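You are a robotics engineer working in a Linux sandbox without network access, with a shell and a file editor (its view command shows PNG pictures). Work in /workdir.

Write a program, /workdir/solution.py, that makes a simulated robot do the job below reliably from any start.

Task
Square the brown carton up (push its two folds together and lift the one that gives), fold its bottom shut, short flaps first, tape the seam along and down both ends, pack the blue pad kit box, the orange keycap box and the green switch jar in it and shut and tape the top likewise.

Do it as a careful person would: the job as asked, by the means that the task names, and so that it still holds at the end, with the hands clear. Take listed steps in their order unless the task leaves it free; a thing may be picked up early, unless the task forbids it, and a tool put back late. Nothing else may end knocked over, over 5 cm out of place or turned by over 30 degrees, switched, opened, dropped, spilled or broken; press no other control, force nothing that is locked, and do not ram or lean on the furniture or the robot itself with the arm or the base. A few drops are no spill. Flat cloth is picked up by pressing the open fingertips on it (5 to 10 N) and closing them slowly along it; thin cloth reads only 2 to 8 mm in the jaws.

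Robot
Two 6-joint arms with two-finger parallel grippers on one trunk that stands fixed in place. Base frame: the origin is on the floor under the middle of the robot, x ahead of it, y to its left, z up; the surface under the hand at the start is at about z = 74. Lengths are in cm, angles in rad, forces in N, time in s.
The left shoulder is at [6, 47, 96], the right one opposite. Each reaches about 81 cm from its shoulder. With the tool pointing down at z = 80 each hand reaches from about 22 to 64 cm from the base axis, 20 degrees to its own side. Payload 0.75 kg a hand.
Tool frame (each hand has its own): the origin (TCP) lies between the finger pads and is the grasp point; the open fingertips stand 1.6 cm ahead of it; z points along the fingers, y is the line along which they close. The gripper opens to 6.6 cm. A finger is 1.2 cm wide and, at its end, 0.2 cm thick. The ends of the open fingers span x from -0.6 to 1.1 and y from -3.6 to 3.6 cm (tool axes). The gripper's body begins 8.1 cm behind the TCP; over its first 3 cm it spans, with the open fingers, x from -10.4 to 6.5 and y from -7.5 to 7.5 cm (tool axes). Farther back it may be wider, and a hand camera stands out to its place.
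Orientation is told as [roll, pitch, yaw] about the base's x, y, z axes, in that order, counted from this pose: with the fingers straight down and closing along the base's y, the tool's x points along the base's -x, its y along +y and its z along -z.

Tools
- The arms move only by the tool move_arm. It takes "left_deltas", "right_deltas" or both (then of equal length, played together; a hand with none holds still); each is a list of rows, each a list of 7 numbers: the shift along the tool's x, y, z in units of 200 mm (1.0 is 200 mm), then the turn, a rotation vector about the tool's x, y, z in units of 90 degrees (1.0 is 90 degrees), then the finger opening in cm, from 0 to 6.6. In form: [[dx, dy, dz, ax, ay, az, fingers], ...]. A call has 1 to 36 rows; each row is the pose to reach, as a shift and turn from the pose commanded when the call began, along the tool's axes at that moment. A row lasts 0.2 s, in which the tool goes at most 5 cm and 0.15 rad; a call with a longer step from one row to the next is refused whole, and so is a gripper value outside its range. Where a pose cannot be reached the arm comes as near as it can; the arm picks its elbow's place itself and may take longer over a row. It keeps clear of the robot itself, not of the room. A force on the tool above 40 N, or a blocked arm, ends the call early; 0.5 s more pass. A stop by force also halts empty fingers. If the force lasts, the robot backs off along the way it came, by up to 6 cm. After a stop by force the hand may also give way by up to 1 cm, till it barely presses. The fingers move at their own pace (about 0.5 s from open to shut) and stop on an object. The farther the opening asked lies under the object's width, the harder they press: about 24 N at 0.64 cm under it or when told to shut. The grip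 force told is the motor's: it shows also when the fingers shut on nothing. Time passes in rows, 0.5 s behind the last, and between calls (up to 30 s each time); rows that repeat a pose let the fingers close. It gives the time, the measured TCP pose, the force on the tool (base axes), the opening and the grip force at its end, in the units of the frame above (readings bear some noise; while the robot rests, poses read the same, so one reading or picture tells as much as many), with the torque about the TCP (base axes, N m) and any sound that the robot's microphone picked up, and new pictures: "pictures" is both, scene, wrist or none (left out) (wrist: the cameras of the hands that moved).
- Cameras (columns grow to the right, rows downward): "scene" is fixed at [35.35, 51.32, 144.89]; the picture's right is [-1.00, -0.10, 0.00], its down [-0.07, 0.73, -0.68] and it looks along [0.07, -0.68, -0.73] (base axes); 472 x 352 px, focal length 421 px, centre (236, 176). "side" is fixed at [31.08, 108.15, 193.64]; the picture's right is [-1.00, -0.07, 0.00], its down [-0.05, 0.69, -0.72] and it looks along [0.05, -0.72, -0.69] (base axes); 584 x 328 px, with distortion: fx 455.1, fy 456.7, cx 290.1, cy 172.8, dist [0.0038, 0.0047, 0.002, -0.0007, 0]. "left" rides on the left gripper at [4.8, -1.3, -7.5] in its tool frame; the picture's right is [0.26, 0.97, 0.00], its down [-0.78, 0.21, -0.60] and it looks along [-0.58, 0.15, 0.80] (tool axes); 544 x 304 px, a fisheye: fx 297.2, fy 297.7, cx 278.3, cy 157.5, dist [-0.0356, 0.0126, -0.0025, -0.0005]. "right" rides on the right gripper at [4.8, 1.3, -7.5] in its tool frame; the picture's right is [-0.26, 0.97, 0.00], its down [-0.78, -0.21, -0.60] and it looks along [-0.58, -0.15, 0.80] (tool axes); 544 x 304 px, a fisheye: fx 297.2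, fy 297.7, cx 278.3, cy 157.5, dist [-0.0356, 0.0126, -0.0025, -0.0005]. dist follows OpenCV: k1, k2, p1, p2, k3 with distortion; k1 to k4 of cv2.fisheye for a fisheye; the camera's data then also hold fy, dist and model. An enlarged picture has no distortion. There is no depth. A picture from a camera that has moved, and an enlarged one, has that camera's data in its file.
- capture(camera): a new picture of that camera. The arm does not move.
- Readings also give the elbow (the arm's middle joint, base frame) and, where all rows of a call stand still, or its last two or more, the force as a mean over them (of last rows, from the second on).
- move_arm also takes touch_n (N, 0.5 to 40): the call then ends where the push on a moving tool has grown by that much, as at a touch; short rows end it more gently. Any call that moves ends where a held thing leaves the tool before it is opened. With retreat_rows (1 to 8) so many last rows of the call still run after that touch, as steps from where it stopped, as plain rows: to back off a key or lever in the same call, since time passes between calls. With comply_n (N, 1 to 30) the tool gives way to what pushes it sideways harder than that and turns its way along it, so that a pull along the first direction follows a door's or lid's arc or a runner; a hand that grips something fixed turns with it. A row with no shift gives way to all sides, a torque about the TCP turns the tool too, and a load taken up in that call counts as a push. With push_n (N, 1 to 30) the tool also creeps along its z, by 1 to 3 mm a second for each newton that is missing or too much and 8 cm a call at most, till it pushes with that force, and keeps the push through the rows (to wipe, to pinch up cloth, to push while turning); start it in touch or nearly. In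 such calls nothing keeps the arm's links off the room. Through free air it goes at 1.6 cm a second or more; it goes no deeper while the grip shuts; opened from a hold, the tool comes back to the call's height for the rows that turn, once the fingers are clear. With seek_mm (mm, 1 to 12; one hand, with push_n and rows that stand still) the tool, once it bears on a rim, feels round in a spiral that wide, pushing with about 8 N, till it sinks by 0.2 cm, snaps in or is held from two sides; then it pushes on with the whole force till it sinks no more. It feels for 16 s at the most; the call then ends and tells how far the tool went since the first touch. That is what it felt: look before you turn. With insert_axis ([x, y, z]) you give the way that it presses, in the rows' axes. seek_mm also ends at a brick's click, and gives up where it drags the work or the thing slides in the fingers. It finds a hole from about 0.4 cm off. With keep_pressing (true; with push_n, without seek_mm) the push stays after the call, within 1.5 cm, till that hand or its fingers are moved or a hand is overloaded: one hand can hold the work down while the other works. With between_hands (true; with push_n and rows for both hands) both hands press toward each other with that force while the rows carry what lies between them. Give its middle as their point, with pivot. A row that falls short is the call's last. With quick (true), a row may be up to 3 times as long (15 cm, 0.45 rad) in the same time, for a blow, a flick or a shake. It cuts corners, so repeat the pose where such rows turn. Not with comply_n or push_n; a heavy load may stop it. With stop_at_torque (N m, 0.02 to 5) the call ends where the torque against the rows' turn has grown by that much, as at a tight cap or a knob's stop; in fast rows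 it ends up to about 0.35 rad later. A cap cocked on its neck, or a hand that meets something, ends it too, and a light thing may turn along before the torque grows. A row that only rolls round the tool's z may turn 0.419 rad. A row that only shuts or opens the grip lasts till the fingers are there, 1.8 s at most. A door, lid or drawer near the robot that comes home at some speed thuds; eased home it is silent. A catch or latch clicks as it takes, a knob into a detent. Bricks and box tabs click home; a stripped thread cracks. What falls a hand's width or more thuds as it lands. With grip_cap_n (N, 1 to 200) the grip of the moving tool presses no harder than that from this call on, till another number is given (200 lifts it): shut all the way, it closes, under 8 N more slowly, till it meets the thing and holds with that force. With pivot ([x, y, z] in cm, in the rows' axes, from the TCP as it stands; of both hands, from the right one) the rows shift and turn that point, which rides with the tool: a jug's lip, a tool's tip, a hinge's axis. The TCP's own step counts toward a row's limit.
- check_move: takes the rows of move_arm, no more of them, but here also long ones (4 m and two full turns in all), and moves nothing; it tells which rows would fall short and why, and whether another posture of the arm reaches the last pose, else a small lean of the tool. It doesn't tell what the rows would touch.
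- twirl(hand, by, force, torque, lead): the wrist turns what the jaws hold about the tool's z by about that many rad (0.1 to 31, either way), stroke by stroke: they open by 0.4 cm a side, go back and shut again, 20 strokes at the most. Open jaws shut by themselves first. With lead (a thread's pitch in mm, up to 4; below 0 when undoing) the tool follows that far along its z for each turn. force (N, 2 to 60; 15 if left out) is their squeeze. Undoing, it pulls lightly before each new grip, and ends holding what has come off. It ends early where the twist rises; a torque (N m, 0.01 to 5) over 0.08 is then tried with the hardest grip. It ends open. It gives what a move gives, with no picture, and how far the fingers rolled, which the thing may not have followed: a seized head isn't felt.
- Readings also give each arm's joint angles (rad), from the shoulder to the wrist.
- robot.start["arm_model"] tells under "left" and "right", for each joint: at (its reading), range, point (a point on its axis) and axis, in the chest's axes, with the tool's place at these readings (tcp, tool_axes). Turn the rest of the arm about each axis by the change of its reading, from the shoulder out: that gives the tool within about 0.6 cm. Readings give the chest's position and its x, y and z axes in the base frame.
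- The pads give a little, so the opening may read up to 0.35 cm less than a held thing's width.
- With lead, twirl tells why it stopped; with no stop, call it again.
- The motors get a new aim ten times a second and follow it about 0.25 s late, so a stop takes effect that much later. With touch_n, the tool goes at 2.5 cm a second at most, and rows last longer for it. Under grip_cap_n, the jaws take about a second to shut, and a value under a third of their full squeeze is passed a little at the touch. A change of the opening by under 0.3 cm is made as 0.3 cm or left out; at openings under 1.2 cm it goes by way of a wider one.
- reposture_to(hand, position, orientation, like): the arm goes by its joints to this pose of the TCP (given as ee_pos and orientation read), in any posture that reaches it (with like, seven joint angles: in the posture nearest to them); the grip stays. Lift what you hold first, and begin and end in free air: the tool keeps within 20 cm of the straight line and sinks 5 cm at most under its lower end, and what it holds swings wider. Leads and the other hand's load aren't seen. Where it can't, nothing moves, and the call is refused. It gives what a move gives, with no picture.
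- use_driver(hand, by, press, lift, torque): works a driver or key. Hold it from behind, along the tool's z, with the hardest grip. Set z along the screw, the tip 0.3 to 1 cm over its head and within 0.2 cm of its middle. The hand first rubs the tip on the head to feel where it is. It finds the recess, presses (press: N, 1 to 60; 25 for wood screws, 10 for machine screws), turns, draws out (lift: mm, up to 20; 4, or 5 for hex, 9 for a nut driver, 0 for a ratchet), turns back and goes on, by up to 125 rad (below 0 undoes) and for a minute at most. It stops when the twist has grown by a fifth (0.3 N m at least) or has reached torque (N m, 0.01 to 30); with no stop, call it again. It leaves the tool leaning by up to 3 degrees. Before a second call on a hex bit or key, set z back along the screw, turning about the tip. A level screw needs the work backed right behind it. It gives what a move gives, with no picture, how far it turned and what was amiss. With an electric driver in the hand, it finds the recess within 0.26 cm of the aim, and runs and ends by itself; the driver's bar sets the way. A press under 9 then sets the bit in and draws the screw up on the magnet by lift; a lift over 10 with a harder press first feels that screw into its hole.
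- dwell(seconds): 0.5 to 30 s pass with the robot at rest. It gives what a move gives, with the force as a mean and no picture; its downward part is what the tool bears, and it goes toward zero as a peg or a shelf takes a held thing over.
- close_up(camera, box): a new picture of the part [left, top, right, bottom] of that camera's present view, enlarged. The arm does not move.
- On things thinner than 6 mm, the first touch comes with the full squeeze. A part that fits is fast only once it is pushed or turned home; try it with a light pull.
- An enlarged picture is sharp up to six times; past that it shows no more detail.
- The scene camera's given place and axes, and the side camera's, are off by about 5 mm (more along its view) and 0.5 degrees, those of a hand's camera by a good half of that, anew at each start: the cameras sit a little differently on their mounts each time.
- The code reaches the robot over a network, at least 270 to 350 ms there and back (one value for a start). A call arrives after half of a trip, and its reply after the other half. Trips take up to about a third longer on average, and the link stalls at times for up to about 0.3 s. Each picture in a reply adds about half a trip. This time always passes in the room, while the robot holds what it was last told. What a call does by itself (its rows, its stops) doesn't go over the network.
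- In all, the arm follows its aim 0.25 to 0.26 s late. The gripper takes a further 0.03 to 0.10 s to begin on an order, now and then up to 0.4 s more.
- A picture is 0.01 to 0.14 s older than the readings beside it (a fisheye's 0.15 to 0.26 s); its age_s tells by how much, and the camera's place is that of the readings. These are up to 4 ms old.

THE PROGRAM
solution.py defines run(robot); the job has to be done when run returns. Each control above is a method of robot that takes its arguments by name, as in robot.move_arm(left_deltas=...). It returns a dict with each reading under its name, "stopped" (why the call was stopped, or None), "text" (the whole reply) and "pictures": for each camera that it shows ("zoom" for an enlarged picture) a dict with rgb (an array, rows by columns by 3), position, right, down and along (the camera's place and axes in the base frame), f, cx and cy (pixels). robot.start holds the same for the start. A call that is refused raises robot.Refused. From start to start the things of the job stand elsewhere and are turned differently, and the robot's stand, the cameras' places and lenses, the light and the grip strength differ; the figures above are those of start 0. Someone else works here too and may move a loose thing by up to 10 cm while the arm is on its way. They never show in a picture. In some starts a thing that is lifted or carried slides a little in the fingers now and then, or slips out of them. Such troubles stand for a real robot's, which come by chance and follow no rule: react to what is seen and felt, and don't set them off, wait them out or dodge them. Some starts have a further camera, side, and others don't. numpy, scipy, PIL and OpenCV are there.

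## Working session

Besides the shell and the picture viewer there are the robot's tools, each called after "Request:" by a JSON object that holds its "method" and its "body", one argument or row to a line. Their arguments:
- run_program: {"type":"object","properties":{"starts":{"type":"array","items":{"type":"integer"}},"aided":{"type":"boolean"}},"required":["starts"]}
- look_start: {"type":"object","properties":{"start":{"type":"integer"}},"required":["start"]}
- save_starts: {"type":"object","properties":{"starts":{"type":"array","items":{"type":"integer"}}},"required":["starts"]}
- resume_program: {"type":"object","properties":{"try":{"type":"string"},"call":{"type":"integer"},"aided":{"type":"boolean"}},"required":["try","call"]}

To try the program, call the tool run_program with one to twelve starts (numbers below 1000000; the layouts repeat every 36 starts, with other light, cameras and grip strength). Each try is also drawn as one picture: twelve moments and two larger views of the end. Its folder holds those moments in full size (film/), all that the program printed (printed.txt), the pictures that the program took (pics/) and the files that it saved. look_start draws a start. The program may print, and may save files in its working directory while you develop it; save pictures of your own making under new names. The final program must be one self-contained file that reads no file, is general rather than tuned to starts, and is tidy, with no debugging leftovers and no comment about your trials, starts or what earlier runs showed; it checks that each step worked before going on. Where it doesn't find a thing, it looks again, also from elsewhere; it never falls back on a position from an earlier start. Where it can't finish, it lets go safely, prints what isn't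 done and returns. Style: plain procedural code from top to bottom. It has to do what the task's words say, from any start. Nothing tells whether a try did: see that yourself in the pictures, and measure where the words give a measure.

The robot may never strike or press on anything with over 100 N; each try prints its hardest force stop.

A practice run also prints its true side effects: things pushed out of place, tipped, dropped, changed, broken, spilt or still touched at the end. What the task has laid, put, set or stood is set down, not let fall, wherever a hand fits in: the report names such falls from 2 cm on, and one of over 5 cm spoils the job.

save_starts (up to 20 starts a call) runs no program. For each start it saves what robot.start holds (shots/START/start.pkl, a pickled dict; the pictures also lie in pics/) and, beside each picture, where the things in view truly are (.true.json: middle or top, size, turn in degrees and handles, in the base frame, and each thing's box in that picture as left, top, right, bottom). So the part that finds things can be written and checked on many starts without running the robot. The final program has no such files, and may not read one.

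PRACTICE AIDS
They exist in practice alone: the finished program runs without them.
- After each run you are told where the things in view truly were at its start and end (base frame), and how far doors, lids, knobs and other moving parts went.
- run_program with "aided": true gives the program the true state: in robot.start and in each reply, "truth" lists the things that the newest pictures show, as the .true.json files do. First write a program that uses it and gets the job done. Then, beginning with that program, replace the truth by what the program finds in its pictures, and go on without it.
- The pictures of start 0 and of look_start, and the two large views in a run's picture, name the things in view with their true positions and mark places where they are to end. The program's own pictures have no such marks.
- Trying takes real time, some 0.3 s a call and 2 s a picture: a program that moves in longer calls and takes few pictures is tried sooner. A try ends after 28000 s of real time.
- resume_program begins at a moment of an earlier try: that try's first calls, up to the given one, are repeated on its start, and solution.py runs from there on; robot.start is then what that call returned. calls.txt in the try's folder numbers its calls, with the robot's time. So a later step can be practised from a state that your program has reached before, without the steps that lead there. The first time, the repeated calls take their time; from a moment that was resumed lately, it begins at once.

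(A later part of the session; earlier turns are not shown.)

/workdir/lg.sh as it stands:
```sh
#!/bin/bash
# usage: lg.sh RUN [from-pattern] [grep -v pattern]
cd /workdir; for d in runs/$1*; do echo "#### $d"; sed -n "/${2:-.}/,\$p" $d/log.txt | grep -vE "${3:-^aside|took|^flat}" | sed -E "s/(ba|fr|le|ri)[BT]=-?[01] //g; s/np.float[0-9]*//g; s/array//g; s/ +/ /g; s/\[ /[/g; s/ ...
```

Request:
{"method": "run_program", "body": {
  "starts": [144,145,146,147,149,150,151,152,153,154,155,157],
  "aided": true
}}

```text
start 144: the program ran to its end; ended at 818 s after 554 calls; force stops 0; side effects: none; picture: runs/074_start144/film.png
truly, at the start (base frame, cm): brown carton middle [39.6, -15.0, 74.2], turned -97.0 degrees; blue pad kit box middle [33.4, 8.4, 75.9], turned 163.0 degrees; brown carton inside top [35.2, -14.4, 81.8], turned -97.0 degrees; orange keycap box middle [45.7, 14.4, 75.3], turned -87.0 degrees; green switch jar middle [53.6, 9.1, 76.2], turned -69.0 degrees; green plug middle [43.4, 38.5, 74.5], turned -90.0 degrees; brown carton back wall middle [37.7, -29.9, 75.1], turned to 178.0 degrees (shut 90.0, open 0.0); brown carton back bottom flap middle [28.9, -28.7, 75.1], turned to 0.0 degrees (shut 90.0, open 0.0); brown carton left wall middle [40.0, -11.5, 74.8], turned to 2.0 degrees (shut 90.0, open 0.0); brown carton front bottom flap middle [30.8, -13.9, 74.2], turned to 0.0 degrees (shut 90.0, open 0.0); brown carton left bottom flap middle [31.6, -10.4, 74.8], turned to 0.0 degrees (shut 90.0, open 0.0); brown carton back top flap middle [46.5, -31.0, 75.1], turned to 0.0 degrees (shut 90.0, open 0.0); brown carton front top flap middle [48.4, -16.1, 74.2], turned to 0.0 degrees (shut 90.0, open 0.0); brown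 carton left top flap middle [48.4, -12.6, 74.8], turned to 0.0 degrees (shut 90.0, open 0.0); green cable middle [33.8, 43.5, 74.3]; second keyboard half middle [54.8, 43.7, 76.1], turned -90.0 degrees
truly, at the end (base frame, cm): brown carton middle [36.7, 1.4, 86.6], turned 169.0 degrees; blue pad kit box middle [34.1, 26.3, 75.9], turned -179.0 degrees; brown carton inside top [35.2, -6.1, 91.1], turned 169.0 degrees; orange keycap box middle [49.0, 21.2, 75.3], turned -90.0 degrees; green switch jar middle [56.8, 29.1, 76.3], turned -39.0 degrees; brown carton back bottom flap middle [33.7, -10.5, 94.0], turned to 53.3 degrees (shut 90.0, open 0.0); brown carton back wall middle [33.1, -13.5, 86.6], turned to 92.6 degrees (shut 90.0, open 0.0); brown carton right bottom flap middle [27.6, -4.8, 91.4], turned to 89.3 degrees (shut 90.0, open 0.0); brown carton front bottom flap middle [36.1, -1.5, 94.0], turned to 52.9 degrees (shut 90.0, open 0.0); brown carton left bottom flap middle [42.2, -7.3, 91.4], turned to 88.9 degrees (shut 90.0, open 0.0); brown carton right wall middle [23.9, -3.9, 86.6], turned to 87.4 degrees (shut 90.0, open 0.0); brown carton back top flap middle [33.1, -13.6, 77.8], turned to -1.2 degrees (shut 90.0, open 0.0); brown carton left wall middle [45.9, -8.2, 86.6], turned to 87.4 degrees (shut 90.0, open 0.0); green cable middle [33.8, 43.5, 74.3]; green plug middle [43.4, 38.5, 74.5], turned -90.0 degrees; brown carton front top flap middle [36.6, 1.1, 77.8], turned to 5.5 degrees (shut 90.0, open 0.0)
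truly, parts that move: brown carton back wall turns from 90 (shut) to 0 (open) degrees: 178 at the start, 45 to 178 on the way, 92.6 at the end; brown carton back bottom flap turns from 90 (shut) to 0 (open) degrees: 0 at the start, -7 to 90.3 on the way, 53.3 at the end; brown carton left wall turns from 90 (shut) to 0 (open) degrees: 2 at the start, 2 to 135 on the way, 87.4 at the end; brown carton front bottom flap turns from 90 (shut) to 0 (open) degrees: 0 at the start, -39.2 to 90.3 on the way, 52.9 at the end; brown carton left bottom flap turns from 90 (shut) to 0 (open) degrees: 0 at the start, 0 to 141.2 on the way, 88.9 at the end; brown carton back top flap turns from 90 (shut) to 0 (open) degrees: 0 at the start, -5 to 12.9 on the way, -1.2 at the end; brown carton front top flap turns from 90 (shut) to 0 (open) degrees: 0 at the start, -16.3 to 18.7 on the way, 5.5 at the end; brown carton left top flap turns from 90 (shut) to 0 (open) degrees: 0 at the start, 0 to 0 on the way, 0 at the end
Not done: the tape gun is not picked up, and the steps after that are not done

start 145: the program ran to its end; ended at 1458 s after 906 calls; force stops 1, the hardest at 44 N; side effects: none; picture: runs/074_start145/film.png
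truly, at the start (base frame, cm): brown carton middle [46.6, -10.5, 74.2], turned -107.0 degrees; blue pad kit box middle [38.6, 10.1, 75.9], turned 55.0 degrees; brown carton inside top [42.4, -9.1, 81.8], turned -107.0 degrees; orange keycap box middle [48.8, 17.7, 75.3], turned -93.0 degrees; green switch jar middle [59.0, 9.5, 76.2], turned -95.0 degrees; brown carton back bottom flap middle [33.7, -22.1, 75.1], turned to 0.0 degrees (shut 90.0, open 0.0); brown carton back wall middle [42.2, -24.8, 75.1], turned to 178.0 degrees (shut 90.0, open 0.0); brown carton right bottom flap middle [33.0, -25.6, 74.4], turned to -0.0 degrees (shut 90.0, open 0.0); brown carton right wall middle [41.1, -28.1, 74.4], turned to 2.0 degrees (shut 90.0, open 0.0); brown carton left bottom flap middle [39.6, -4.6, 74.8], turned to 0.0 degrees (shut 90.0, open 0.0); brown carton front bottom flap middle [38.2, -7.8, 74.2], turned to 0.0 degrees (shut 90.0, open 0.0); brown carton back top flap middle [50.7, -27.4, 75.1], turned to 0.0 degrees (shut 90.0, open 0.0); brown carton right top flap middle [49.2, -30.7, 74.4], turned to -0.0 degrees (shut 90.0, open 0.0); brown carton left wall middle [47.7, -7.1, 74.8], turned to 2.0 degrees (shut 90.0, open 0.0); brown carton front top flap middle [55.1, -13.1, 74.2], turned to 0.0 degrees (shut 90.0, open 0.0); brown carton left top flap middle [55.8, -9.6, 74.8], turned to 0.0 degrees (shut 90.0, open 0.0)
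truly, at the end (base frame, cm): brown carton middle [58.7, -2.3, 79.2], turned -74.0 degrees; blue pad kit box middle [39.2, 28.3, 75.9], turned -134.0 degrees; orange keycap box middle [51.1, 19.9, 75.3], turned -45.0 degrees; green switch jar middle [55.8, 30.5, 76.3], turned -65.0 degrees; brown carton left top flap middle [48.2, 5.9, 87.7], turned to 1.3 degrees (shut 90.0, open 0.0); brown carton back top flap middle [44.1, -7.0, 88.1], turned to 0.9 degrees (shut 90.0, open 0.0); brown carton right top flap middle [54.6, -15.4, 87.7], turned to -0.5 degrees (shut 90.0, open 0.0); green cable middle [38.8, 43.5, 74.3]; green plug middle [48.4, 38.5, 74.5], turned -90.0 degrees; brown carton left wall middle [48.2, 6.0, 79.2], turned to 88.4 degrees (shut 90.0, open 0.0); brown carton back wall middle [44.1, -7.1, 79.2], turned to 91.6 degrees (shut 90.0, open 0.0); brown carton right wall middle [54.6, -15.4, 79.2], turned to 88.4 degrees (shut 90.0, open 0.0)
truly, parts that move: brown carton back bottom flap turns from 90 (shut) to 0 (open) degrees: 0 at the start, -6 to 90.3 on the way, 90.1 at the end; brown carton back wall turns from 90 (shut) to 0 (open) degrees: 178 at the start, 62.7 to 178 on the way, 91.6 at the end; brown carton right bottom flap turns from 90 (shut) to 0 (open) degrees: -0 at the start, -0.1 to 152.3 on the way, 89.9 at the end; brown carton right wall turns from 90 (shut) to 0 (open) degrees: 2 at the start, 2 to 117.3 on the way, 88.4 at the end; brown carton left bottom flap turns from 90 (shut) to 0 (open) degrees: 0 at the start, 0 to 147.9 on the way, 89.9 at the end; brown carton front bottom flap turns from 90 (shut) to 0 (open) degrees: 0 at the start, -6.7 to 90.3 on the way, 90.2 at the end; brown carton back top flap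 turns from 90 (shut) to 0 (open) degrees: 0 at the start, -3.8 to 2.3 on the way, 0.9 at the end; brown carton right top flap turns from 90 (shut) to 0 (open) degrees: -0 at the start, -0.5 to -0 on the way, -0.5 at the end
Not done: the carton does not stand as it should, and the steps after that are not done

start 146: the program ran to its end; ended at 1295 s after 839 calls; force stops 0; side effects: none; picture: runs/074_start146/film.png
truly, at the start (base frame, cm): brown carton middle [37.3, -19.0, 74.2], turned -90.0 degrees; blue pad kit box middle [27.0, 1.2, 75.9], turned -17.0 degrees; brown carton inside top [32.8, -19.0, 81.8], turned -90.0 degrees; orange keycap box middle [38.9, 9.5, 75.3], turned -95.0 degrees; green switch jar middle [50.3, 4.0, 76.2], turned -90.0 degrees; brown carton left wall middle [37.3, -15.5, 74.8], turned to 2.0 degrees (shut 90.0, open 0.0); brown carton left bottom flap middle [28.8, -15.5, 74.8], turned to 0.0 degrees (shut 90.0, open 0.0); brown carton back wall middle [37.3, -34.0, 75.1], turned to 178.0 degrees (shut 90.0, open 0.0); brown carton left top flap middle [45.8, -15.5, 74.8], turned to 0.0 degrees (shut 90.0, open 0.0); brown carton back bottom flap middle [28.4, -34.0, 75.1], turned to 0.0 degrees (shut 90.0, open 0.0); brown carton back top flap middle [46.2, -34.0, 75.1], turned to 0.0 degrees (shut 90.0, open 0.0); brown carton front bottom flap middle [28.4, -19.0, 74.2], turned to 0.0 degrees (shut 90.0, open 0.0); green plug middle [38.4, 33.5, 74.5], turned -90.0 degrees; brown carton front top flap middle [46.2, -19.0, 74.2], turned to 0.0 degrees (shut 90.0, open 0.0); green cable middle [28.8, 38.5, 74.3]; leaflet middle [68.3, -25.0, 87.3], turned -90.0 degrees
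truly, at the end (base frame, cm): brown carton middle [41.1, 4.7, 79.2], turned -15.0 degrees; blue pad kit box middle [32.7, -1.1, 76.6], turned -105.0 degrees; orange keycap box middle [45.4, -4.6, 76.0], turned -105.0 degrees; green switch jar middle [39.0, -4.7, 76.6], turned 96.0 degrees; red tape gun middle [32.5, -48.7, 80.2], turned -19.0 degrees; brown carton back top flap middle [38.1, -7.2, 86.6], turned to 53.1 degrees (shut 90.0, open 0.0); green cable middle [28.8, 38.5, 74.3]; brown carton front top flap middle [40.4, 1.8, 86.7], turned to 52.1 degrees (shut 90.0, open 0.0); green plug middle [38.4, 33.5, 74.5], turned -90.0 degrees; brown carton left top flap middle [32.1, -0.8, 84.1], turned to 87.4 degrees (shut 90.0, open 0.0); brown carton back wall middle [37.3, -10.2, 79.2], turned to 90.4 degrees (shut 90.0, open 0.0); green plug middle [38.4, 43.5, 74.5], turned -90.0 degrees; brown carton left wall middle [28.4, 0.1, 79.2], turned to 89.6 degrees (shut 90.0, open 0.0); second keyboard half middle [49.8, 38.7, 76.1], turned -90.0 degrees; blue plug middle [38.1, 48.2, 74.4], turned -90.0 degrees; brown carton right top flap middle [46.3, -4.6, 84.1], turned to 87.4 degrees (shut 90.0, open 0.0)
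truly, parts that move: brown carton left wall turns from 90 (shut) to 0 (open) degrees: 2 at the start, 2 to 135 on the way, 89.6 at the end; brown carton left bottom flap turns from 90 (shut) to 0 (open) degrees: 0 at the start, 0 to 147.4 on the way, 89.7 at the end; brown carton back wall turns from 90 (shut) to 0 (open) degrees: 178 at the start, 45 to 178 on the way, 90.4 at the end; brown carton left top flap turns from 90 (shut) to 0 (open) degrees: 0 at the start, 0 to 129.7 on the way, 87.4 at the end; brown carton back bottom flap turns from 90 (shut) to 0 (open) degrees: 0 at the start, -3.2 to 90.3 on the way, 90 at the end; brown carton back top flap turns from 90 (shut) to 0 (open) degrees: 0 at the start, -68.1 to 90.3 on the way, 53.1 at the end; brown carton front bottom flap turns from 90 (shut) to 0 (open) degrees: 0 at the start, -4 to 90.3 on the way, 90 at the end; brown carton front top flap turns from 90 (shut) to 0 (open) degrees: 0 at the start, -68 to 90.3 on the way, 52.1 at the end
Not done: the tape gun is not found, and the steps after that are not done

start 147: the program ran to its end; ended at 4039 s after 2309 calls; force stops 0; side effects: none; picture: runs/074_start147/film.png
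truly, at the start (base frame, cm): brown carton middle [36.3, -21.1, 74.2], turned -78.0 degrees; blue pad kit box middle [26.2, 10.4, 75.9], turned -55.0 degrees; brown carton inside top [32.0, -22.1, 81.8], turned -78.0 degrees; orange keycap box middle [39.9, 3.9, 75.3], turned 55.0 degrees; green switch jar middle [50.4, 4.8, 76.2], turned -115.0 degrees; brown carton back wall middle [39.5, -35.8, 75.1], turned to 178.0 degrees (shut 90.0, open 0.0); brown carton back top flap middle [48.2, -33.9, 75.1], turned to 0.0 degrees (shut 90.0, open 0.0); brown carton back bottom flap middle [30.8, -37.7, 75.1], turned to 0.0 degrees (shut 90.0, open 0.0); brown carton left wall middle [35.6, -17.7, 74.8], turned to 2.0 degrees (shut 90.0, open 0.0); brown carton front top flap middle [45.0, -19.3, 74.2], turned to 0.0 degrees (shut 90.0, open 0.0); brown carton left top flap middle [43.9, -15.9, 74.8], turned to 0.0 degrees (shut 90.0, open 0.0); brown carton front bottom flap middle [27.6, -23.0, 74.2], turned to 0.0 degrees (shut 90.0, open 0.0); brown carton left bottom flap middle [27.3, -19.5, 74.8], turned to 0.0 degrees (shut 90.0, open 0.0); leaflet middle [67.5, -21.1, 87.3], turned -96.0 degrees; red tape gun middle [39.8, -55.5, 76.9], turned -18.0 degrees; green plug middle [38.4, 33.5, 74.5], turned -90.0 degrees
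truly, at the end (base frame, cm): brown carton middle [41.4, 6.2, 79.2], turned -6.0 degrees; green cable middle [28.8, 38.5, 74.3]; green plug middle [38.4, 33.5, 74.5], turned -90.0 degrees; brown carton front top flap middle [41.0, 2.4, 84.3], turned to 90.1 degrees (shut 90.0, open 0.0); brown carton left top flap middle [33.4, -0.7, 83.9], turned to 90.0 degrees (shut 90.0, open 0.0); brown carton back top flap middle [40.4, -5.3, 84.3], turned to 90.3 degrees (shut 90.0, open 0.0); green plug middle [38.4, 43.5, 74.5], turned -90.0 degrees; brown carton back wall middle [40.0, -9.1, 79.2], turned to 90.5 degrees (shut 90.0, open 0.0); brown carton left wall middle [29.6, -0.3, 79.2], turned to 89.5 degrees (shut 90.0, open 0.0); second keyboard half middle [49.8, 38.7, 76.1], turned -90.0 degrees; blue plug middle [38.1, 48.2, 74.4], turned -90.0 degrees; brown carton right top flap middle [48.0, -2.2, 83.9], turned to 90.0 degrees (shut 90.0, open 0.0); red tape gun middle [40.9, -57.9, 76.9], turned -27.0 degrees
truly, parts that move: brown carton back wall turns from 90 (shut) to 0 (open) degrees: 178 at the start, 46.2 to 178 on the way, 90.5 at the end; brown carton back top flap turns from 90 (shut) to 0 (open) degrees: 0 at the start, -64.1 to 90.3 on the way, 90.3 at the end; brown carton back bottom flap turns from 90 (shut) to 0 (open) degrees: 0 at the start, -4.3 to 90.4 on the way, 90 at the end; brown carton left wall turns from 90 (shut) to 0 (open) degrees: 2 at the start, 2 to 133.8 on the way, 89.5 at the end; brown carton front top flap turns from 90 (shut) to 0 (open) degrees: 0 at the start, -67.2 to 90.3 on the way, 90.1 at the end; brown carton left top flap turns from 90 (shut) to 0 (open) degrees: 0 at the start, 0 to 130.2 on the way,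 90 at the end; brown carton front bottom flap turns from 90 (shut) to 0 (open) degrees: 0 at the start, -4.7 to 90.4 on the way, 90 at the end; brown carton left bottom flap turns from 90 (shut) to 0 (open) degrees: 0 at the start, 0 to 143.5 on the way, 89.7 at the end
Not done: the top's near end is not wholly taped

start 149: the program ran to its end; ended at 4466 s after 2618 calls; force stops 5, the hardest at 55 N; side effects: none; picture: runs/074_start149/film.png
truly, at the start (base frame, cm): brown carton middle [36.0, -18.3, 74.2], turned -83.0 degrees; blue pad kit box middle [28.0, 12.1, 75.9], turned 65.0 degrees; brown carton inside top [31.6, -18.9, 81.8], turned -83.0 degrees; orange keycap box middle [39.2, 3.7, 75.3], turned 95.0 degrees; green switch jar middle [46.9, 8.1, 76.2], turned -68.0 degrees; brown carton back wall middle [37.7, -33.2, 75.1], turned to 178.0 degrees (shut 90.0, open 0.0); brown carton back bottom flap middle [28.9, -34.3, 75.1], turned to 0.0 degrees (shut 90.0, open 0.0); brown carton back top flap middle [46.6, -32.2, 75.1], turned to 0.0 degrees (shut 90.0, open 0.0); brown carton front bottom flap middle [27.2, -19.4, 74.2], turned to 0.0 degrees (shut 90.0, open 0.0); brown carton left wall middle [35.6, -14.9, 74.8], turned to 2.0 degrees (shut 90.0, open 0.0); brown carton front top flap middle [44.8, -17.3, 74.2], turned to 0.0 degrees (shut 90.0, open 0.0); brown carton left bottom flap middle [27.2, -15.8, 74.8], turned to 0.0 degrees (shut 90.0, open 0.0); brown carton left top flap middle [44.0, -13.9, 74.8], turned to 0.0 degrees (shut 90.0, open 0.0); red tape gun middle [47.8, -56.2, 76.9], turned -25.0 degrees; leaflet middle [66.0, -17.8, 87.3], turned -102.0 degrees
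truly, at the end (base frame, cm): brown carton middle [39.9, 9.4, 79.2], turned -3.0 degrees; brown carton front top flap middle [39.7, 5.6, 84.3], turned to 90.1 degrees (shut 90.0, open 0.0); brown carton left top flap middle [32.3, 2.2, 83.9], turned to 90.0 degrees (shut 90.0, open 0.0); green plug middle [38.4, 38.5, 74.5], turned -90.0 degrees; green cable middle [28.8, 43.5, 74.3]; brown carton left wall middle [28.5, 2.3, 79.2], turned to 88.7 degrees (shut 90.0, open 0.0); brown carton back top flap middle [39.6, -2.2, 84.3], turned to 90.3 degrees (shut 90.0, open 0.0); brown carton right top flap middle [47.0, 1.2, 83.9], turned to 90.0 degrees (shut 90.0, open 0.0); green plug middle [38.4, 48.5, 74.5], turned -90.0 degrees; brown carton back wall middle [39.4, -6.0, 79.2], turned to 91.3 degrees (shut 90.0, open 0.0); second keyboard half middle [49.8, 43.7, 76.1], turned -90.0 degrees; red tape gun middle [47.4, -54.7, 76.9], turned -19.0 degrees
truly, parts that move: brown carton back wall turns from 90 (shut) to 0 (open) degrees: 178 at the start, 45 to 178 on the way, 91.3 at the end; brown carton back bottom flap turns from 90 (shut) to 0 (open) degrees: 0 at the start, -2.8 to 90.3 on the way, 90 at the end; brown carton back top flap turns from 90 (shut) to 0 (open) degrees: 0 at the start, -67.5 to 90.3 on the way, 90.3 at the end; brown carton front bottom flap turns from 90 (shut) to 0 (open) degrees: 0 at the start, -3.2 to 90.3 on the way, 90 at the end; brown carton left wall turns from 90 (shut) to 0 (open) degrees: 2 at the start, 2 to 135 on the way, 88.7 at the end; brown carton front top flap turns from 90 (shut) to 0 (open) degrees: 0 at the start, -72.4 to 90.3 on the way, 90.1 at the end; brown carton left bottom flap turns from 90 (shut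) to 0 (open) degrees: 0 at the start, 0 to 150.5 on the way, 89.7 at the end; brown carton left top flap turns from 90 (shut) to 0 (open) degrees: 0 at the start, 0 to 132 on the way, 90 at the end
Not done: the top's near end is not wholly taped

start 150: the program ran to its end; ended at 1316 s after 854 calls; force stops 3, the hardest at 44 N; side effects: none; picture: runs/074_start150/film.png
truly, at the start (base frame, cm): brown carton middle [47.3, -4.0, 74.2], turned -90.0 degrees; blue pad kit box middle [37.4, 24.0, 75.9], turned 142.0 degrees; brown carton inside top [42.8, -4.0, 81.8], turned -90.0 degrees; orange keycap box middle [49.8, 21.0, 75.3], turned -90.0 degrees; green switch jar middle [60.3, 19.0, 76.2], turned -90.0 degrees; brown carton back bottom flap middle [38.4, -19.0, 75.1], turned to 0.0 degrees (shut 90.0, open 0.0); brown carton front bottom flap middle [38.4, -4.0, 74.2], turned to 0.0 degrees (shut 90.0, open 0.0); brown carton right bottom flap middle [38.8, -22.5, 74.4], turned to -0.0 degrees (shut 90.0, open 0.0); brown carton left bottom flap middle [38.8, -0.5, 74.8], turned to 0.0 degrees (shut 90.0, open 0.0); brown carton back wall middle [47.3, -19.0, 75.1], turned to 178.0 degrees (shut 90.0, open 0.0); brown carton right wall middle [47.3, -22.5, 74.4], turned to 2.0 degrees (shut 90.0, open 0.0); brown carton left wall middle [47.3, -0.5, 74.8], turned to 2.0 degrees (shut 90.0, open 0.0); green plug middle [48.4, 48.5, 74.5], turned -90.0 degrees; brown carton back top flap middle [56.2, -19.0, 75.1], turned to 0.0 degrees (shut 90.0, open 0.0); brown carton left top flap middle [55.8, -0.5, 74.8], turned to 0.0 degrees (shut 90.0, open 0.0); brown carton front top flap middle [56.2, -4.0, 74.2], turned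 to 0.0 degrees (shut 90.0, open 0.0)
truly, at the end (base frame, cm): brown carton middle [40.9, 4.4, 79.2], turned -15.0 degrees; orange keycap box middle [44.7, -4.4, 76.0], turned -107.0 degrees; green switch jar middle [38.5, -4.5, 76.6], turned -166.0 degrees; red tape gun middle [34.2, -34.8, 78.1], turned -15.0 degrees; brown carton back top flap middle [37.6, -7.5, 86.6], turned to 52.7 degrees (shut 90.0, open 0.0); brown carton front top flap middle [40.1, 1.5, 86.6], turned to 52.9 degrees (shut 90.0, open 0.0); brown carton left top flap middle [31.7, -1.1, 84.1], turned to 87.6 degrees (shut 90.0, open 0.0); brown carton back wall middle [36.8, -10.4, 79.2], turned to 89.5 degrees (shut 90.0, open 0.0); brown carton left wall middle [28.0, -0.1, 79.2], turned to 90.5 degrees (shut 90.0, open 0.0); brown carton right top flap middle [46.0, -4.8, 84.1], turned to 87.6 degrees (shut 90.0, open 0.0); brown carton left bottom flap middle [31.7, -1.1, 74.5], turned to 89.7 degrees (shut 90.0, open 0.0); brown carton back bottom flap middle [37.8, -6.7, 74.2], turned to 90.0 degrees (shut 90.0, open 0.0); green cable middle [38.8, 53.5, 74.3]; brown carton front bottom flap middle [39.9, 0.7, 74.2], turned to 90.0 degrees (shut 90.0, open 0.0)
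truly, parts that move: brown carton back bottom flap turns from 90 (shut) to 0 (open) degrees: 0 at the start, -2 to 90.3 on the way, 90 at the end; brown carton front bottom flap turns from 90 (shut) to 0 (open) degrees: 0 at the start, -3 to 90.3 on the way, 90 at the end; brown carton right bottom flap turns from 90 (shut) to 0 (open) degrees: -0 at the start, -0 to 150.7 on the way, 89.7 at the end; brown carton left bottom flap turns from 90 (shut) to 0 (open) degrees: 0 at the start, 0 to 150.3 on the way, 89.7 at the end; brown carton back wall turns from 90 (shut) to 0 (open) degrees: 178 at the start, 45 to 178 on the way, 89.5 at the end; brown carton right wall turns from 90 (shut) to 0 (open) degrees: 2 at the start, 2 to 135 on the way, 90.5 at the end; brown carton left wall turns from 90 (shut) to 0 (open) degrees: 2 at the start, 2 to 135 on the way, 90.5 at the end; brown carton back top flap turns from 90 (shut) to 0 (open) degrees: 0 at the start, -66.1 to 90.3 on the way, 52.7 at the end
Not done: the tape gun is not found, and the steps after that are not done

start 151: the program ran to its end; ended at 1080 s after 631 calls; force stops 2, the hardest at 40 N; side effects: none; picture: runs/074_start151/film.png
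truly, at the start (base frame, cm): brown carton middle [37.3, -19.0, 74.2], turned -90.0 degrees; blue pad kit box middle [26.1, 2.5, 75.9], turned -118.0 degrees; brown carton inside top [32.8, -19.0, 81.8], turned -90.0 degrees; orange keycap box middle [42.1, 8.0, 75.3], turned 95.0 degrees; green switch jar middle [50.3, 4.0, 76.2], turned -90.0 degrees; brown carton back wall middle [37.3, -34.0, 75.1], turned to 178.0 degrees (shut 90.0, open 0.0); brown carton back top flap middle [46.2, -34.0, 75.1], turned to 0.0 degrees (shut 90.0, open 0.0); brown carton right wall middle [37.3, -37.5, 74.4], turned to 2.0 degrees (shut 90.0, open 0.0); brown carton right top flap middle [45.8, -37.5, 74.4], turned to -0.0 degrees (shut 90.0, open 0.0); brown carton back bottom flap middle [28.4, -34.0, 75.1], turned to 0.0 degrees (shut 90.0, open 0.0); brown carton right bottom flap middle [28.8, -37.5, 74.4], turned to -0.0 degrees (shut 90.0, open 0.0); brown carton front top flap middle [46.2, -19.0, 74.2], turned to 0.0 degrees (shut 90.0, open 0.0); brown carton left wall middle [37.3, -15.5, 74.8], turned to 2.0 degrees (shut 90.0, open 0.0); brown carton left top flap middle [45.8, -15.5, 74.8], turned to 0.0 degrees (shut 90.0, open 0.0); brown carton left bottom flap middle [28.8, -15.5, 74.8], turned to 0.0 degrees (shut 90.0, open 0.0); leaflet middle [68.3, -25.0, 87.3], turned -90.0 degrees
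truly, at the end (base frame, cm): brown carton middle [41.6, 4.0, 86.6], turned 170.0 degrees; blue pad kit box middle [33.2, 24.3, 75.9], turned -2.0 degrees; brown carton inside top [40.3, -3.6, 91.1], turned 170.0 degrees; orange keycap box middle [51.1, 18.4, 75.3], turned 133.0 degrees; green switch jar middle [55.2, 23.6, 76.3], turned -62.0 degrees; brown carton back wall middle [38.5, -11.0, 86.6], turned to 92.0 degrees (shut 90.0, open 0.0); brown carton back bottom flap middle [39.1, -7.3, 91.7], turned to 90.2 degrees (shut 90.0, open 0.0); brown carton front bottom flap middle [41.0, 0.2, 91.7], turned to 90.2 degrees (shut 90.0, open 0.0); brown carton right bottom flap middle [32.8, -2.4, 91.3], turned to 89.9 degrees (shut 90.0, open 0.0); green cable middle [28.8, 38.5, 74.3]; green plug middle [38.4, 33.5, 74.5], turned -90.0 degrees; brown carton right wall middle [29.0, -1.6, 86.6], turned to 88.0 degrees (shut 90.0, open 0.0); brown carton left bottom flap middle [47.3, -4.7, 91.3], turned to 89.9 degrees (shut 90.0, open 0.0); green plug middle [38.4, 43.5, 74.5], turned -90.0 degrees; brown carton back top flap middle [38.5, -11.0, 77.8], turned to 1.1 degrees (shut 90.0, open 0.0); brown carton front top flap middle [41.6, 3.9, 77.8], turned to 1.3 degrees (shut 90.0, open 0.0)
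truly, parts that move: brown carton back wall turns from 90 (shut) to 0 (open) degrees: 178 at the start, 45 to 178 on the way, 92 at the end; brown carton back top flap turns from 90 (shut) to 0 (open) degrees: 0 at the start, -6 to 10.6 on the way, 1.1 at the end; brown carton right wall turns from 90 (shut) to 0 (open) degrees: 2 at the start, 2 to 135 on the way, 88 at the end; brown carton right top flap turns from 90 (shut) to 0 (open) degrees: -0 at the start, -0 to -0 on the way, -0 at the end; brown carton back bottom flap turns from 90 (shut) to 0 (open) degrees: 0 at the start, -2.8 to 90.4 on the way, 90.2 at the end; brown carton right bottom flap turns from 90 (shut) to 0 (open) degrees: -0 at the start, -0 to 146.6 on the way, 89.9 at the end; brown carton front top flap turns from 90 (shut) to 0 (open) degrees: 0 at the start, -3.5 to 3.2 on the way, 1.3 at the end; brown carton left wall turns from 90 (shut) to 0 (open) degrees: 2 at the start, 2 to 135 on the way, 88 at the end
Not done: the carton is not turned over, and the steps after that are not done

start 152: the program ran to its end; ended at 1745 s after 1120 calls; force stops 0; side effects: none; picture: runs/074_start152/film.png
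truly, at the start (base frame, cm): brown carton middle [37.8, -6.9, 74.2], turned -85.0 degrees; blue pad kit box middle [25.6, 20.2, 75.9], turned -115.0 degrees; brown carton inside top [33.3, -7.3, 81.8], turned -85.0 degrees; orange keycap box middle [39.9, 13.1, 75.3], turned -15.0 degrees; green switch jar middle [51.8, 12.1, 76.2], turned -82.0 degrees; brown carton back wall middle [39.1, -21.8, 75.1], turned to 178.0 degrees (shut 90.0, open 0.0); brown carton back top flap middle [48.0, -21.0, 75.1], turned to 0.0 degrees (shut 90.0, open 0.0); brown carton back bottom flap middle [30.3, -22.6, 75.1], turned to 0.0 degrees (shut 90.0, open 0.0); brown carton left wall middle [37.4, -3.4, 74.8], turned to 2.0 degrees (shut 90.0, open 0.0); brown carton front top flap middle [46.6, -6.1, 74.2], turned to 0.0 degrees (shut 90.0, open 0.0); brown carton front bottom flap middle [28.9, -7.7, 74.2], turned to 0.0 degrees (shut 90.0, open 0.0); brown carton left top flap middle [45.9, -2.6, 74.8], turned to 0.0 degrees (shut 90.0, open 0.0); brown carton left bottom flap middle [29.0, -4.1, 74.8], turned to 0.0 degrees (shut 90.0, open 0.0); leaflet middle [63.2, -13.3, 87.3], turned -90.0 degrees; green plug middle [38.4, 43.5, 74.5], turned -90.0 degrees; red tape gun middle [39.2, -47.4, 76.9], turned -1.0 degrees
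truly, at the end (base frame, cm): brown carton middle [42.1, 5.0, 79.2], turned -16.0 degrees; red tape gun middle [38.9, -47.0, 76.9], turned 5.0 degrees; brown carton left top flap middle [32.9, -0.4, 83.9], turned to 90.0 degrees (shut 90.0, open 0.0); brown carton back top flap middle [38.9, -6.1, 84.3], turned to 90.2 degrees (shut 90.0, open 0.0); brown carton front top flap middle [41.1, 1.3, 84.3], turned to 90.3 degrees (shut 90.0, open 0.0); brown carton back wall middle [37.8, -9.8, 79.2], turned to 89.6 degrees (shut 90.0, open 0.0); green plug middle [38.4, 43.5, 74.5], turned -90.0 degrees; brown carton left wall middle [29.2, 0.6, 79.2], turned to 90.4 degrees (shut 90.0, open 0.0); green cable middle [28.8, 48.5, 74.3]; brown carton right top flap middle [47.1, -4.4, 83.9], turned to 90.0 degrees (shut 90.0, open 0.0); green plug middle [38.4, 53.5, 74.5], turned -90.0 degrees
truly, parts that move: brown carton back wall turns from 90 (shut) to 0 (open) degrees: 178 at the start, 45 to 178 on the way, 89.6 at the end; brown carton back top flap turns from 90 (shut) to 0 (open) degrees: 0 at the start, -67.6 to 90.3 on the way, 90.2 at the end; brown carton back bottom flap turns from 90 (shut) to 0 (open) degrees: 0 at the start, -4.5 to 90.3 on the way, 90 at the end; brown carton left wall turns from 90 (shut) to 0 (open) degrees: 2 at the start, 2 to 135 on the way, 90.4 at the end; brown carton front top flap turns from 90 (shut) to 0 (open) degrees: 0 at the start, -66.4 to 90.3 on the way, 90.3 at the end; brown carton front bottom flap turns from 90 (shut) to 0 (open) degrees: 0 at the start, -4.1 to 90.3 on the way, 90 at the end; brown carton left top flap turns from 90 (shut) to 0 (open) degrees: 0 at the start, 0 to 134.1 on the way, 90 at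 the end; brown carton left bottom flap turns from 90 (shut) to 0 (open) degrees: 0 at the start, 0 to 149.9 on the way, 89.7 at the end
The carton is packed, shut and taped.

start 153: the program ran to its end; ended at 1408 s after 881 calls; force stops 0; side effects: none; picture: runs/074_start153/film.png
truly, at the start (base frame, cm): brown carton middle [43.0, -13.8, 74.2], turned -82.0 degrees; blue pad kit box middle [32.2, 11.7, 75.9], turned 48.0 degrees; brown carton inside top [38.6, -14.4, 81.8], turned -82.0 degrees; orange keycap box middle [45.2, 23.0, 75.3], turned 100.0 degrees; green switch jar middle [55.0, 14.0, 76.2], turned -85.0 degrees; brown carton left bottom flap middle [34.1, -11.6, 74.8], turned to 0.0 degrees (shut 90.0, open 0.0); brown carton front bottom flap middle [34.2, -15.1, 74.2], turned to 0.0 degrees (shut 90.0, open 0.0); brown carton left wall middle [42.5, -10.3, 74.8], turned to 2.0 degrees (shut 90.0, open 0.0); brown carton left top flap middle [50.9, -9.1, 74.8], turned to 0.0 degrees (shut 90.0, open 0.0); green plug middle [43.4, 43.5, 74.5], turned -90.0 degrees; brown carton back bottom flap middle [36.4, -29.9, 75.1], turned to 0.0 degrees (shut 90.0, open 0.0); brown carton front top flap middle [51.8, -12.5, 74.2], turned to 0.0 degrees (shut 90.0, open 0.0); green cable middle [33.8, 48.5, 74.3]; brown carton back wall middle [45.2, -28.6, 75.1], turned to 178.0 degrees (shut 90.0, open 0.0); brown carton right bottom flap middle [37.3, -33.3, 74.4], turned to -0.0 degrees (shut 90.0, open 0.0); second keyboard half middle [54.8, 48.7, 76.1], turned -90.0 degrees
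truly, at the end (base frame, cm): brown carton middle [41.3, 4.6, 79.2], turned -15.0 degrees; brown carton left top flap middle [32.3, -1.0, 83.9], turned to 90.0 degrees (shut 90.0, open 0.0); brown carton back top flap middle [38.4, -6.6, 84.3], turned to 90.2 degrees (shut 90.0, open 0.0); brown carton front top flap middle [40.4, 0.9, 84.3], turned to 90.3 degrees (shut 90.0, open 0.0); brown carton back wall middle [37.5, -10.3, 79.2], turned to 90.1 degrees (shut 90.0, open 0.0); brown carton left wall middle [28.6, -0.1, 79.2], turned to 89.9 degrees (shut 90.0, open 0.0); green plug middle [43.4, 43.5, 74.5], turned -90.0 degrees; brown carton right top flap middle [46.5, -4.7, 83.9], turned to 90.0 degrees (shut 90.0, open 0.0); red tape gun middle [47.9, -52.8, 76.9], turned -12.0 degrees
truly, parts that move: brown carton left bottom flap turns from 90 (shut) to 0 (open) degrees: 0 at the start, 0 to 151.4 on the way, 89.7 at the end; brown carton front bottom flap turns from 90 (shut) to 0 (open) degrees: 0 at the start, -1.5 to 90.3 on the way, 90 at the end; brown carton left wall turns from 90 (shut) to 0 (open) degrees: 2 at the start, 2 to 135 on the way, 89.9 at the end; brown carton left top flap turns from 90 (shut) to 0 (open) degrees: 0 at the start, 0 to 132.5 on the way, 90 at the end; brown carton back bottom flap turns from 90 (shut) to 0 (open) degrees: 0 at the start, -2.3 to 90.3 on the way, 90 at the end; brown carton front top flap turns from 90 (shut) to 0 (open) degrees: 0 at the start, -70.6 to 90.3 on the way, 90.3 at the end; brown carton back wall turns from 90 (shut) to 0 (open) degrees: 178 at the start, 45 to 178 on the way, 90.1 at the end; brown carton right bottom flap turns from 90 (shut) to 0 (open) degrees: -0 at the start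, -0 to 151.3 on the way, 89.7 at the end
The carton is packed, shut and taped.

start 154: the program ran to its end; ended at 1996 s after 1307 calls; force stops 0; side effects: none; picture: runs/074_start154/film.png
truly, at the start (base frame, cm): blue pad kit box middle [32.7, 10.2, 75.9], turned -163.0 degrees; brown carton inside top [42.0, -9.9, 81.8], turned -116.0 degrees; orange keycap box middle [46.0, 21.6, 75.3], turned -170.0 degrees; green switch jar middle [51.9, 11.8, 76.2], turned -124.0 degrees; brown carton back bottom flap middle [31.5, -21.5, 75.1], turned to 0.0 degrees (shut 90.0, open 0.0); brown carton front bottom flap middle [38.1, -8.0, 74.2], turned to 0.0 degrees (shut 90.0, open 0.0); brown carton left bottom flap middle [40.0, -5.0, 74.8], turned to 0.0 degrees (shut 90.0, open 0.0); brown carton right bottom flap middle [30.3, -24.8, 74.4], turned to -0.0 degrees (shut 90.0, open 0.0); brown carton back wall middle [39.4, -25.4, 75.1], turned to 178.0 degrees (shut 90.0, open 0.0); brown carton left wall middle [47.6, -8.8, 74.8], turned to 2.0 degrees (shut 90.0, open 0.0); brown carton right wall middle [37.9, -28.5, 74.4], turned to 2.0 degrees (shut 90.0, open 0.0); brown carton back top flap middle [47.4, -29.3, 75.1], turned to 0.0 degrees (shut 90.0, open 0.0); brown carton front top flap middle [54.0, -15.8, 74.2], turned to 0.0 degrees (shut 90.0, open 0.0); brown carton left top flap middle [55.2, -12.5, 74.8], turned to 0.0 degrees (shut 90.0, open 0.0); brown carton right top flap middle [45.5, -32.3, 74.4], turned to -0.0 degrees (shut 90.0, open 0.0); green plug middle [43.4, 43.5, 74.5], turned -90.0 degrees
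truly, at the end (base frame, cm): brown carton middle [41.3, 4.7, 79.2], turned -17.0 degrees; blue pad kit box middle [32.6, -1.2, 76.6], turned 71.0 degrees; orange keycap box middle [44.8, -4.5, 76.0], turned 72.0 degrees; green switch jar middle [38.2, -4.8, 76.6], turned 180.0 degrees; brown carton back top flap middle [37.6, -7.1, 86.7], turned to 51.4 degrees (shut 90.0, open 0.0); brown carton front top flap middle [40.4, 1.8, 86.6], turned to 52.2 degrees (shut 90.0, open 0.0); brown carton left top flap middle [31.9, -0.6, 84.1], turned to 87.6 degrees (shut 90.0, open 0.0); brown carton back wall middle [36.7, -10.0, 79.2], turned to 89.4 degrees (shut 90.0, open 0.0); brown carton left wall middle [28.3, 0.6, 79.2], turned to 90.6 degrees (shut 90.0, open 0.0); green cable middle [33.8, 48.5, 74.3]; green plug middle [43.4, 43.5, 74.5], turned -90.0 degrees; brown carton right top flap middle [46.1, -4.7, 84.1], turned to 87.6 degrees (shut 90.0, open 0.0); red tape gun middle [44.4, -52.5, 76.9], turned -18.0 degrees; brown carton left bottom flap middle [31.9, -0.6, 74.5], turned to 89.7 degrees (shut 90.0, open 0.0); brown carton back bottom flap middle [37.8, -6.3, 74.2], turned to 90.0 degrees (shut 90.0, open 0.0)
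truly, parts that move: brown carton back bottom flap turns from 90 (shut) to 0 (open) degrees: 0 at the start, -5.4 to 90.3 on the way, 90 at the end; brown carton front bottom flap turns from 90 (shut) to 0 (open) degrees: 0 at the start, -5.2 to 90.3 on the way, 90 at the end; brown carton left bottom flap turns from 90 (shut) to 0 (open) degrees: 0 at the start, 0 to 144.5 on the way, 89.7 at the end; brown carton right bottom flap turns from 90 (shut) to 0 (open) degrees: -0 at the start, -0 to 150.9 on the way, 89.7 at the end; brown carton back wall turns from 90 (shut) to 0 (open) degrees: 178 at the start, 45 to 178 on the way, 89.4 at the end; brown carton left wall turns from 90 (shut) to 0 (open) degrees: 2 at the start, 2 to 135 on the way, 90.6 at the end; brown carton right wall turns from 90 (shut) to 0 (open) degrees: 2 at the start, 2 to 135 on the way, 90.6 at the end; brown carton back top flap turns from 90 (shut) to 0 (open) degrees: 0 at the start, -64.8 to 89.3 on the way, 51.4 at the end
Not done: the tape gun is not picked up, and the steps after that are not done

start 155: the program ran to its end; ended at 1751 s after 1095 calls; force stops 0; side effects: none; picture: runs/074_start155/film.png
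truly, at the start (base frame, cm): brown carton middle [40.8, -8.8, 74.2], turned -103.0 degrees; blue pad kit box middle [26.4, 14.6, 75.9], turned -97.0 degrees; brown carton inside top [36.5, -7.8, 81.8], turned -103.0 degrees; orange keycap box middle [36.5, 20.3, 75.3], turned -96.0 degrees; green switch jar middle [49.9, 14.7, 76.2], turned -107.0 degrees; brown carton front bottom flap middle [32.1, -6.9, 74.2], turned to 0.0 degrees (shut 90.0, open 0.0); brown carton left bottom flap middle [33.3, -3.5, 74.8], turned to 0.0 degrees (shut 90.0, open 0.0); brown carton left wall middle [41.6, -5.4, 74.8], turned to 2.0 degrees (shut 90.0, open 0.0); brown carton back bottom flap middle [28.8, -21.5, 75.1], turned to 0.0 degrees (shut 90.0, open 0.0); brown carton back wall middle [37.5, -23.5, 75.1], turned to 178.0 degrees (shut 90.0, open 0.0); brown carton right bottom flap middle [28.4, -25.0, 74.4], turned to -0.0 degrees (shut 90.0, open 0.0); brown carton right wall middle [36.7, -26.9, 74.4], turned to 2.0 degrees (shut 90.0, open 0.0); brown carton left top flap middle [49.9, -7.3, 74.8], turned to 0.0 degrees (shut 90.0, open 0.0); brown carton front top flap middle [49.5, -10.8, 74.2], turned to 0.0 degrees (shut 90.0, open 0.0); brown carton back top flap middle [46.2, -25.4, 75.1], turned to 0.0 degrees (shut 90.0, open 0.0); brown carton right top flap middle [45.0, -28.8, 74.4], turned to -0.0 degrees (shut 90.0, open 0.0)
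truly, at the end (base frame, cm): brown carton middle [42.3, 4.0, 79.2], turned -15.0 degrees; brown carton back top flap middle [39.4, -7.2, 84.3], turned to 90.2 degrees (shut 90.0, open 0.0); brown carton left top flap middle [33.2, -1.5, 83.9], turned to 90.0 degrees (shut 90.0, open 0.0); brown carton back wall middle [38.4, -10.9, 79.2], turned to 90.3 degrees (shut 90.0, open 0.0); brown carton front top flap middle [41.3, 0.3, 84.3], turned to 90.3 degrees (shut 90.0, open 0.0); green plug middle [38.4, 43.5, 74.5], turned -90.0 degrees; green cable middle [28.8, 48.5, 74.3]; brown carton left wall middle [29.5, -0.6, 79.2], turned to 89.7 degrees (shut 90.0, open 0.0); brown carton right top flap middle [47.5, -5.3, 83.9], turned to 90.0 degrees (shut 90.0, open 0.0); red tape gun middle [50.8, -49.9, 76.9], turned -11.0 degrees
truly, parts that move: brown carton front bottom flap turns from 90 (shut) to 0 (open) degrees: 0 at the start, -3.8 to 90.3 on the way, 90 at the end; brown carton left bottom flap turns from 90 (shut) to 0 (open) degrees: 0 at the start, 0 to 151.5 on the way, 89.7 at the end; brown carton left wall turns from 90 (shut) to 0 (open) degrees: 2 at the start, 2 to 135 on the way, 89.7 at the end; brown carton back bottom flap turns from 90 (shut) to 0 (open) degrees: 0 at the start, -4.6 to 90.3 on the way, 90 at the end; brown carton back wall turns from 90 (shut) to 0 (open) degrees: 178 at the start, 45 to 178 on the way, 90.3 at the end; brown carton right bottom flap turns from 90 (shut) to 0 (open) degrees: -0 at the start, -0 to 152.7 on the way, 89.7 at the end; brown carton right wall turns from 90 (shut) to 0 (open) degrees: 2 at the start, 2 to 135 on the way, 89.7 at the end; brown carton left top flap turns from 90 (shut)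 to 0 (open) degrees: 0 at the start, 0 to 134.2 on the way, 90 at the end
The carton is packed, shut and taped.

start 157: the program ran to its end; ended at 1698 s after 1066 calls; force stops 0; side effects: none; picture: runs/074_start157/film.png
truly, at the start (base frame, cm): brown carton middle [46.0, -19.8, 74.2], turned -83.0 degrees; blue pad kit box middle [36.2, 16.8, 75.9], turned 95.0 degrees; brown carton inside top [41.6, -20.3, 81.8], turned -83.0 degrees; orange keycap box middle [44.4, 10.9, 75.3], turned -86.0 degrees; green switch jar middle [51.8, 7.1, 76.2], turned -95.0 degrees; brown carton back bottom flap middle [38.9, -35.7, 75.1], turned to 0.0 degrees (shut 90.0, open 0.0); brown carton front bottom flap middle [37.2, -20.8, 74.2], turned to 0.0 degrees (shut 90.0, open 0.0); brown carton left bottom flap middle [37.2, -17.2, 74.8], turned to 0.0 degrees (shut 90.0, open 0.0); brown carton back wall middle [47.8, -34.7, 75.1], turned to 178.0 degrees (shut 90.0, open 0.0); brown carton left wall middle [45.6, -16.3, 74.8], turned to 2.0 degrees (shut 90.0, open 0.0); brown carton back top flap middle [56.6, -33.6, 75.1], turned to 0.0 degrees (shut 90.0, open 0.0); brown carton front top flap middle [54.9, -18.7, 74.2], turned to 0.0 degrees (shut 90.0, open 0.0); brown carton left top flap middle [54.1, -15.3, 74.8], turned to 0.0 degrees (shut 90.0, open 0.0); leaflet middle [70.6, -13.0, 87.3], turned -91.0 degrees; red tape gun middle [48.6, -55.8, 76.9], turned 12.0 degrees; green plug middle [43.4, 38.5, 74.5], turned -90.0 degrees
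truly, at the end (base frame, cm): brown carton middle [41.3, 4.3, 79.2], turned -18.0 degrees; brown carton back top flap middle [37.9, -6.7, 84.3], turned to 89.8 degrees (shut 90.0, open 0.0); brown carton left top flap middle [32.0, -0.7, 83.9], turned to 90.0 degrees (shut 90.0, open 0.0); brown carton front top flap middle [40.1, 0.7, 84.3], turned to 90.3 degrees (shut 90.0, open 0.0); brown carton back wall middle [36.7, -10.4, 79.2], turned to 91.2 degrees (shut 90.0, open 0.0); green cable middle [33.8, 43.5, 74.3]; green plug middle [43.4, 38.5, 74.5], turned -90.0 degrees; brown carton left wall middle [28.4, 0.5, 79.2], turned to 88.8 degrees (shut 90.0, open 0.0); brown carton right top flap middle [46.0, -5.4, 83.9], turned to 90.0 degrees (shut 90.0, open 0.0); green plug middle [43.4, 48.5, 74.5], turned -90.0 degrees
truly, parts that move: brown carton back bottom flap turns from 90 (shut) to 0 (open) degrees: 0 at the start, -3.2 to 90.4 on the way, 90 at the end; brown carton front bottom flap turns from 90 (shut) to 0 (open) degrees: 0 at the start, -4.1 to 90.3 on the way, 90 at the end; brown carton left bottom flap turns from 90 (shut) to 0 (open) degrees: 0 at the start, 0 to 151.9 on the way, 89.7 at the end; brown carton back wall turns from 90 (shut) to 0 (open) degrees: 178 at the start, 45 to 178 on the way, 91.2 at the end; brown carton left wall turns from 90 (shut) to 0 (open) degrees: 2 at the start, 2 to 135 on the way, 88.8 at the end; brown carton back top flap turns from 90 (shut) to 0 (open) degrees: 0 at the start, -65.4 to 90.3 on the way, 89.8 at the end; brown carton front top flap turns from 90 (shut) to 0 (open) degrees: 0 at the start, -60 to 90.3 on the way, 90.3 at the end; brown carton left top flap turns from 90 (shut)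 to 0 (open) degrees: 0 at the start, 0 to 130.4 on the way, 90 at the end
The carton is packed, shut and taped.
```

```bash
cd /workdir; ./lg.sh 074_start144 '== longs' | head -50; echo; ./lg.sh 074_start154 '== longs' | tail -32
```

```text
#### runs/074_start144
== longs call 401 t=593
 #25 standing [33.5 -11.8 -8.9 87.3 88.2 85.7 46.9 50.8] share 0.67
 err [0 -0.1 1.5 -5.3 -0.6 -3 -1.5 -2.4] w [0 0 -1]
== longs call 431 t=644
placed? [-1.5 -5.8] 5
 press l p=[26.9 -5.6 93.6] err=[-0.1 -0.7 1.9] F=[0 0 18] o=0.0 g=26.2
 press r p=[40.6 -17.7 93.3] err=[0.2 0.5 1.4] F=[0 0 19] o=0.0 g=25.7
 dragged l p=[28.5 0 93.4] err=[-0.6 -1.4 1.6] F=[1 -11 9] o=0.0 g=25.5
 dragged r p=[41.9 -12.9 93.2] err=[0.6 0.1 1.3] F=[-8 -8 11] o=0.0 g=25.9
 #26 standing [35.3 -5.8 -9.3 86.3 89.2 86.5 51.2 50.7] share 0.79
 err [0.4 0.3 1.7 -6.3 -0.1 -2.4 -1.7 -2.6] w [0 0 -1]
placed? [0.3 0.2] 5
 #27 gun (([52.1, -54 ]), -12) err [0.4 1.6] 1
 #28 gun (([50.4, -55.3]), -12) err [-1.3 0.3] 1
 #29 gun None [51.7, -55.6, 76.9]
 LIMIT 487 right [5] [46.3 -56.3 95.3] [-0.19, 0.23, 1.63, -0.07, 1.29, -3.0] 45.7
 #30 gun (([52.2, -54 ]), -12) err [0.5 1.6] 1
 #31 gun (([52.2, -55.7]), -12) err [0.5 -0.1] 1
 #32 gun None [51.7, -55.6, 76.9]
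 LIMIT 508 right [5] [46.3 -56.3 95.3] [-0.19, 0.23, 1.63, -0.07, 1.29, -3.01] 45.8
 #33 gun (([52.2, -54 ]), -12) err [0.5 1.6] 1
 #34 gun (([52.2, -55.7]), -11) err [0.5 -0.1] 2
 #35 gun None [51.7, -55.6, 76.9]
 LIMIT 529 right [5] [46.3 -56.3 95.3] [-0.19, 0.23, 1.63, -0.07, 1.29, -3.0] 45.7
 #36 gun (([52.2, -54.1]), -12) err [0.5 1.5] 1
 #37 gun (([52.2, -55.7]), -12) err [0.5 -0.1] 1
 #38 gun None [51.7, -55.6, 76.9]
 LIMIT 550 right [5] [46.3 -56.3 95.3] [-0.19, 0.23, 1.63, -0.07, 1.29, -3.0] 45.7
END ['the tape gun is not picked up, and the steps after that are not done']

 err [-0.4 0.2 0.1 3.7 0.2 -1.2 0.4 -0.1] w [0 0 1]
== shorts call 1104 t=1714
 #72 standing [35.7 -2 -9.1 91.8 80 78.9 -33.5 -32.6] share 0.89
 err [-0.4 0.2 0.1 3.7 1.6 -1.3 0.3 -0.3] w [0 0 1]
== shorts call 1126 t=1745
 #73 standing [35.7 -2 -9 91.7 79.9 79.2 -33.4 -32.5] share 0.89
 err [-0.4 0.2 0.1 3.6 1.5 -1.3 0.4 -0.2] w [0 0 1]
== shorts call 1149 t=1778
 #74 standing [35.4 -2.2 -7.7 89.2 80.8 82.7 44.9 47.5] share 0.89
 err [-0.5 0 0.4 -1.4 -6.7 -4.5 -1.1 -2.1] w [0 0 1]
== longs call 1186 t=1831
placed? [-3.6 0.3] 10
 press l p=[29.2 3.6 86.1] err=[0.2 -0.5 1.5] F=[-1 0 14] o=0.0 g=16.7
 press r p=[42.5 -8.3 85.7] err=[0.4 0.4 1.1] F=[0 2 10] o=0.0 g=17.2
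 dragged l p=[32.4 3.3 86.1] err=[-1.3 -1.5 1.5] F=[-9 6 10] o=0.0 g=17.0
 dragged r p=[44.8 -9.4 85.6] err=[0.2 0.7 1.1] F=[-7 -4 7] o=0.0 g=17.6
 #75 standing [38.7 -2.6 -16.5 89.7 80.1 83.1 50.7 48.4] share 0.92
 err [-0.3 0 0.3 -0.9 -7.5 -4.5 -1.5 -3 ] w [0 0 1]
placed? [-0.3 -0.1] 1
 #76 gun (([44.6, -52 ]), -17) err [0.2 0.5] 1
 #77 gun (([45.4, -53 ]), -17) err [1 -0.5] 1
 #78 gun None [44.4, -52.5, 76.9]
 #79 gun (([44.6, -52 ]), -17) err [0.2 0.5] 1
 #80 gun (([45.4, -53.1]), -17) err [1 -0.6] 1
 #81 gun None [44.4, -52.5, 76.9]
 #82 gun (([44.6, -52 ]), -17) err [0.2 0.5] 1
 #83 gun (([43.6, -52.4]), -16) err [-0.8 0.1] 2
 #84 gun None [44.4, -52.5, 76.9]
 #85 gun (([44.7, -52 ]), -17) err [0.3 0.5] 1
 #86 gun (([45.4, -53 ]), -17) err [1 -0.5] 1
 #87 gun None [44.4, -52.5, 76.9]
END ['the tape gun is not picked up, and the steps after that are not done']
```

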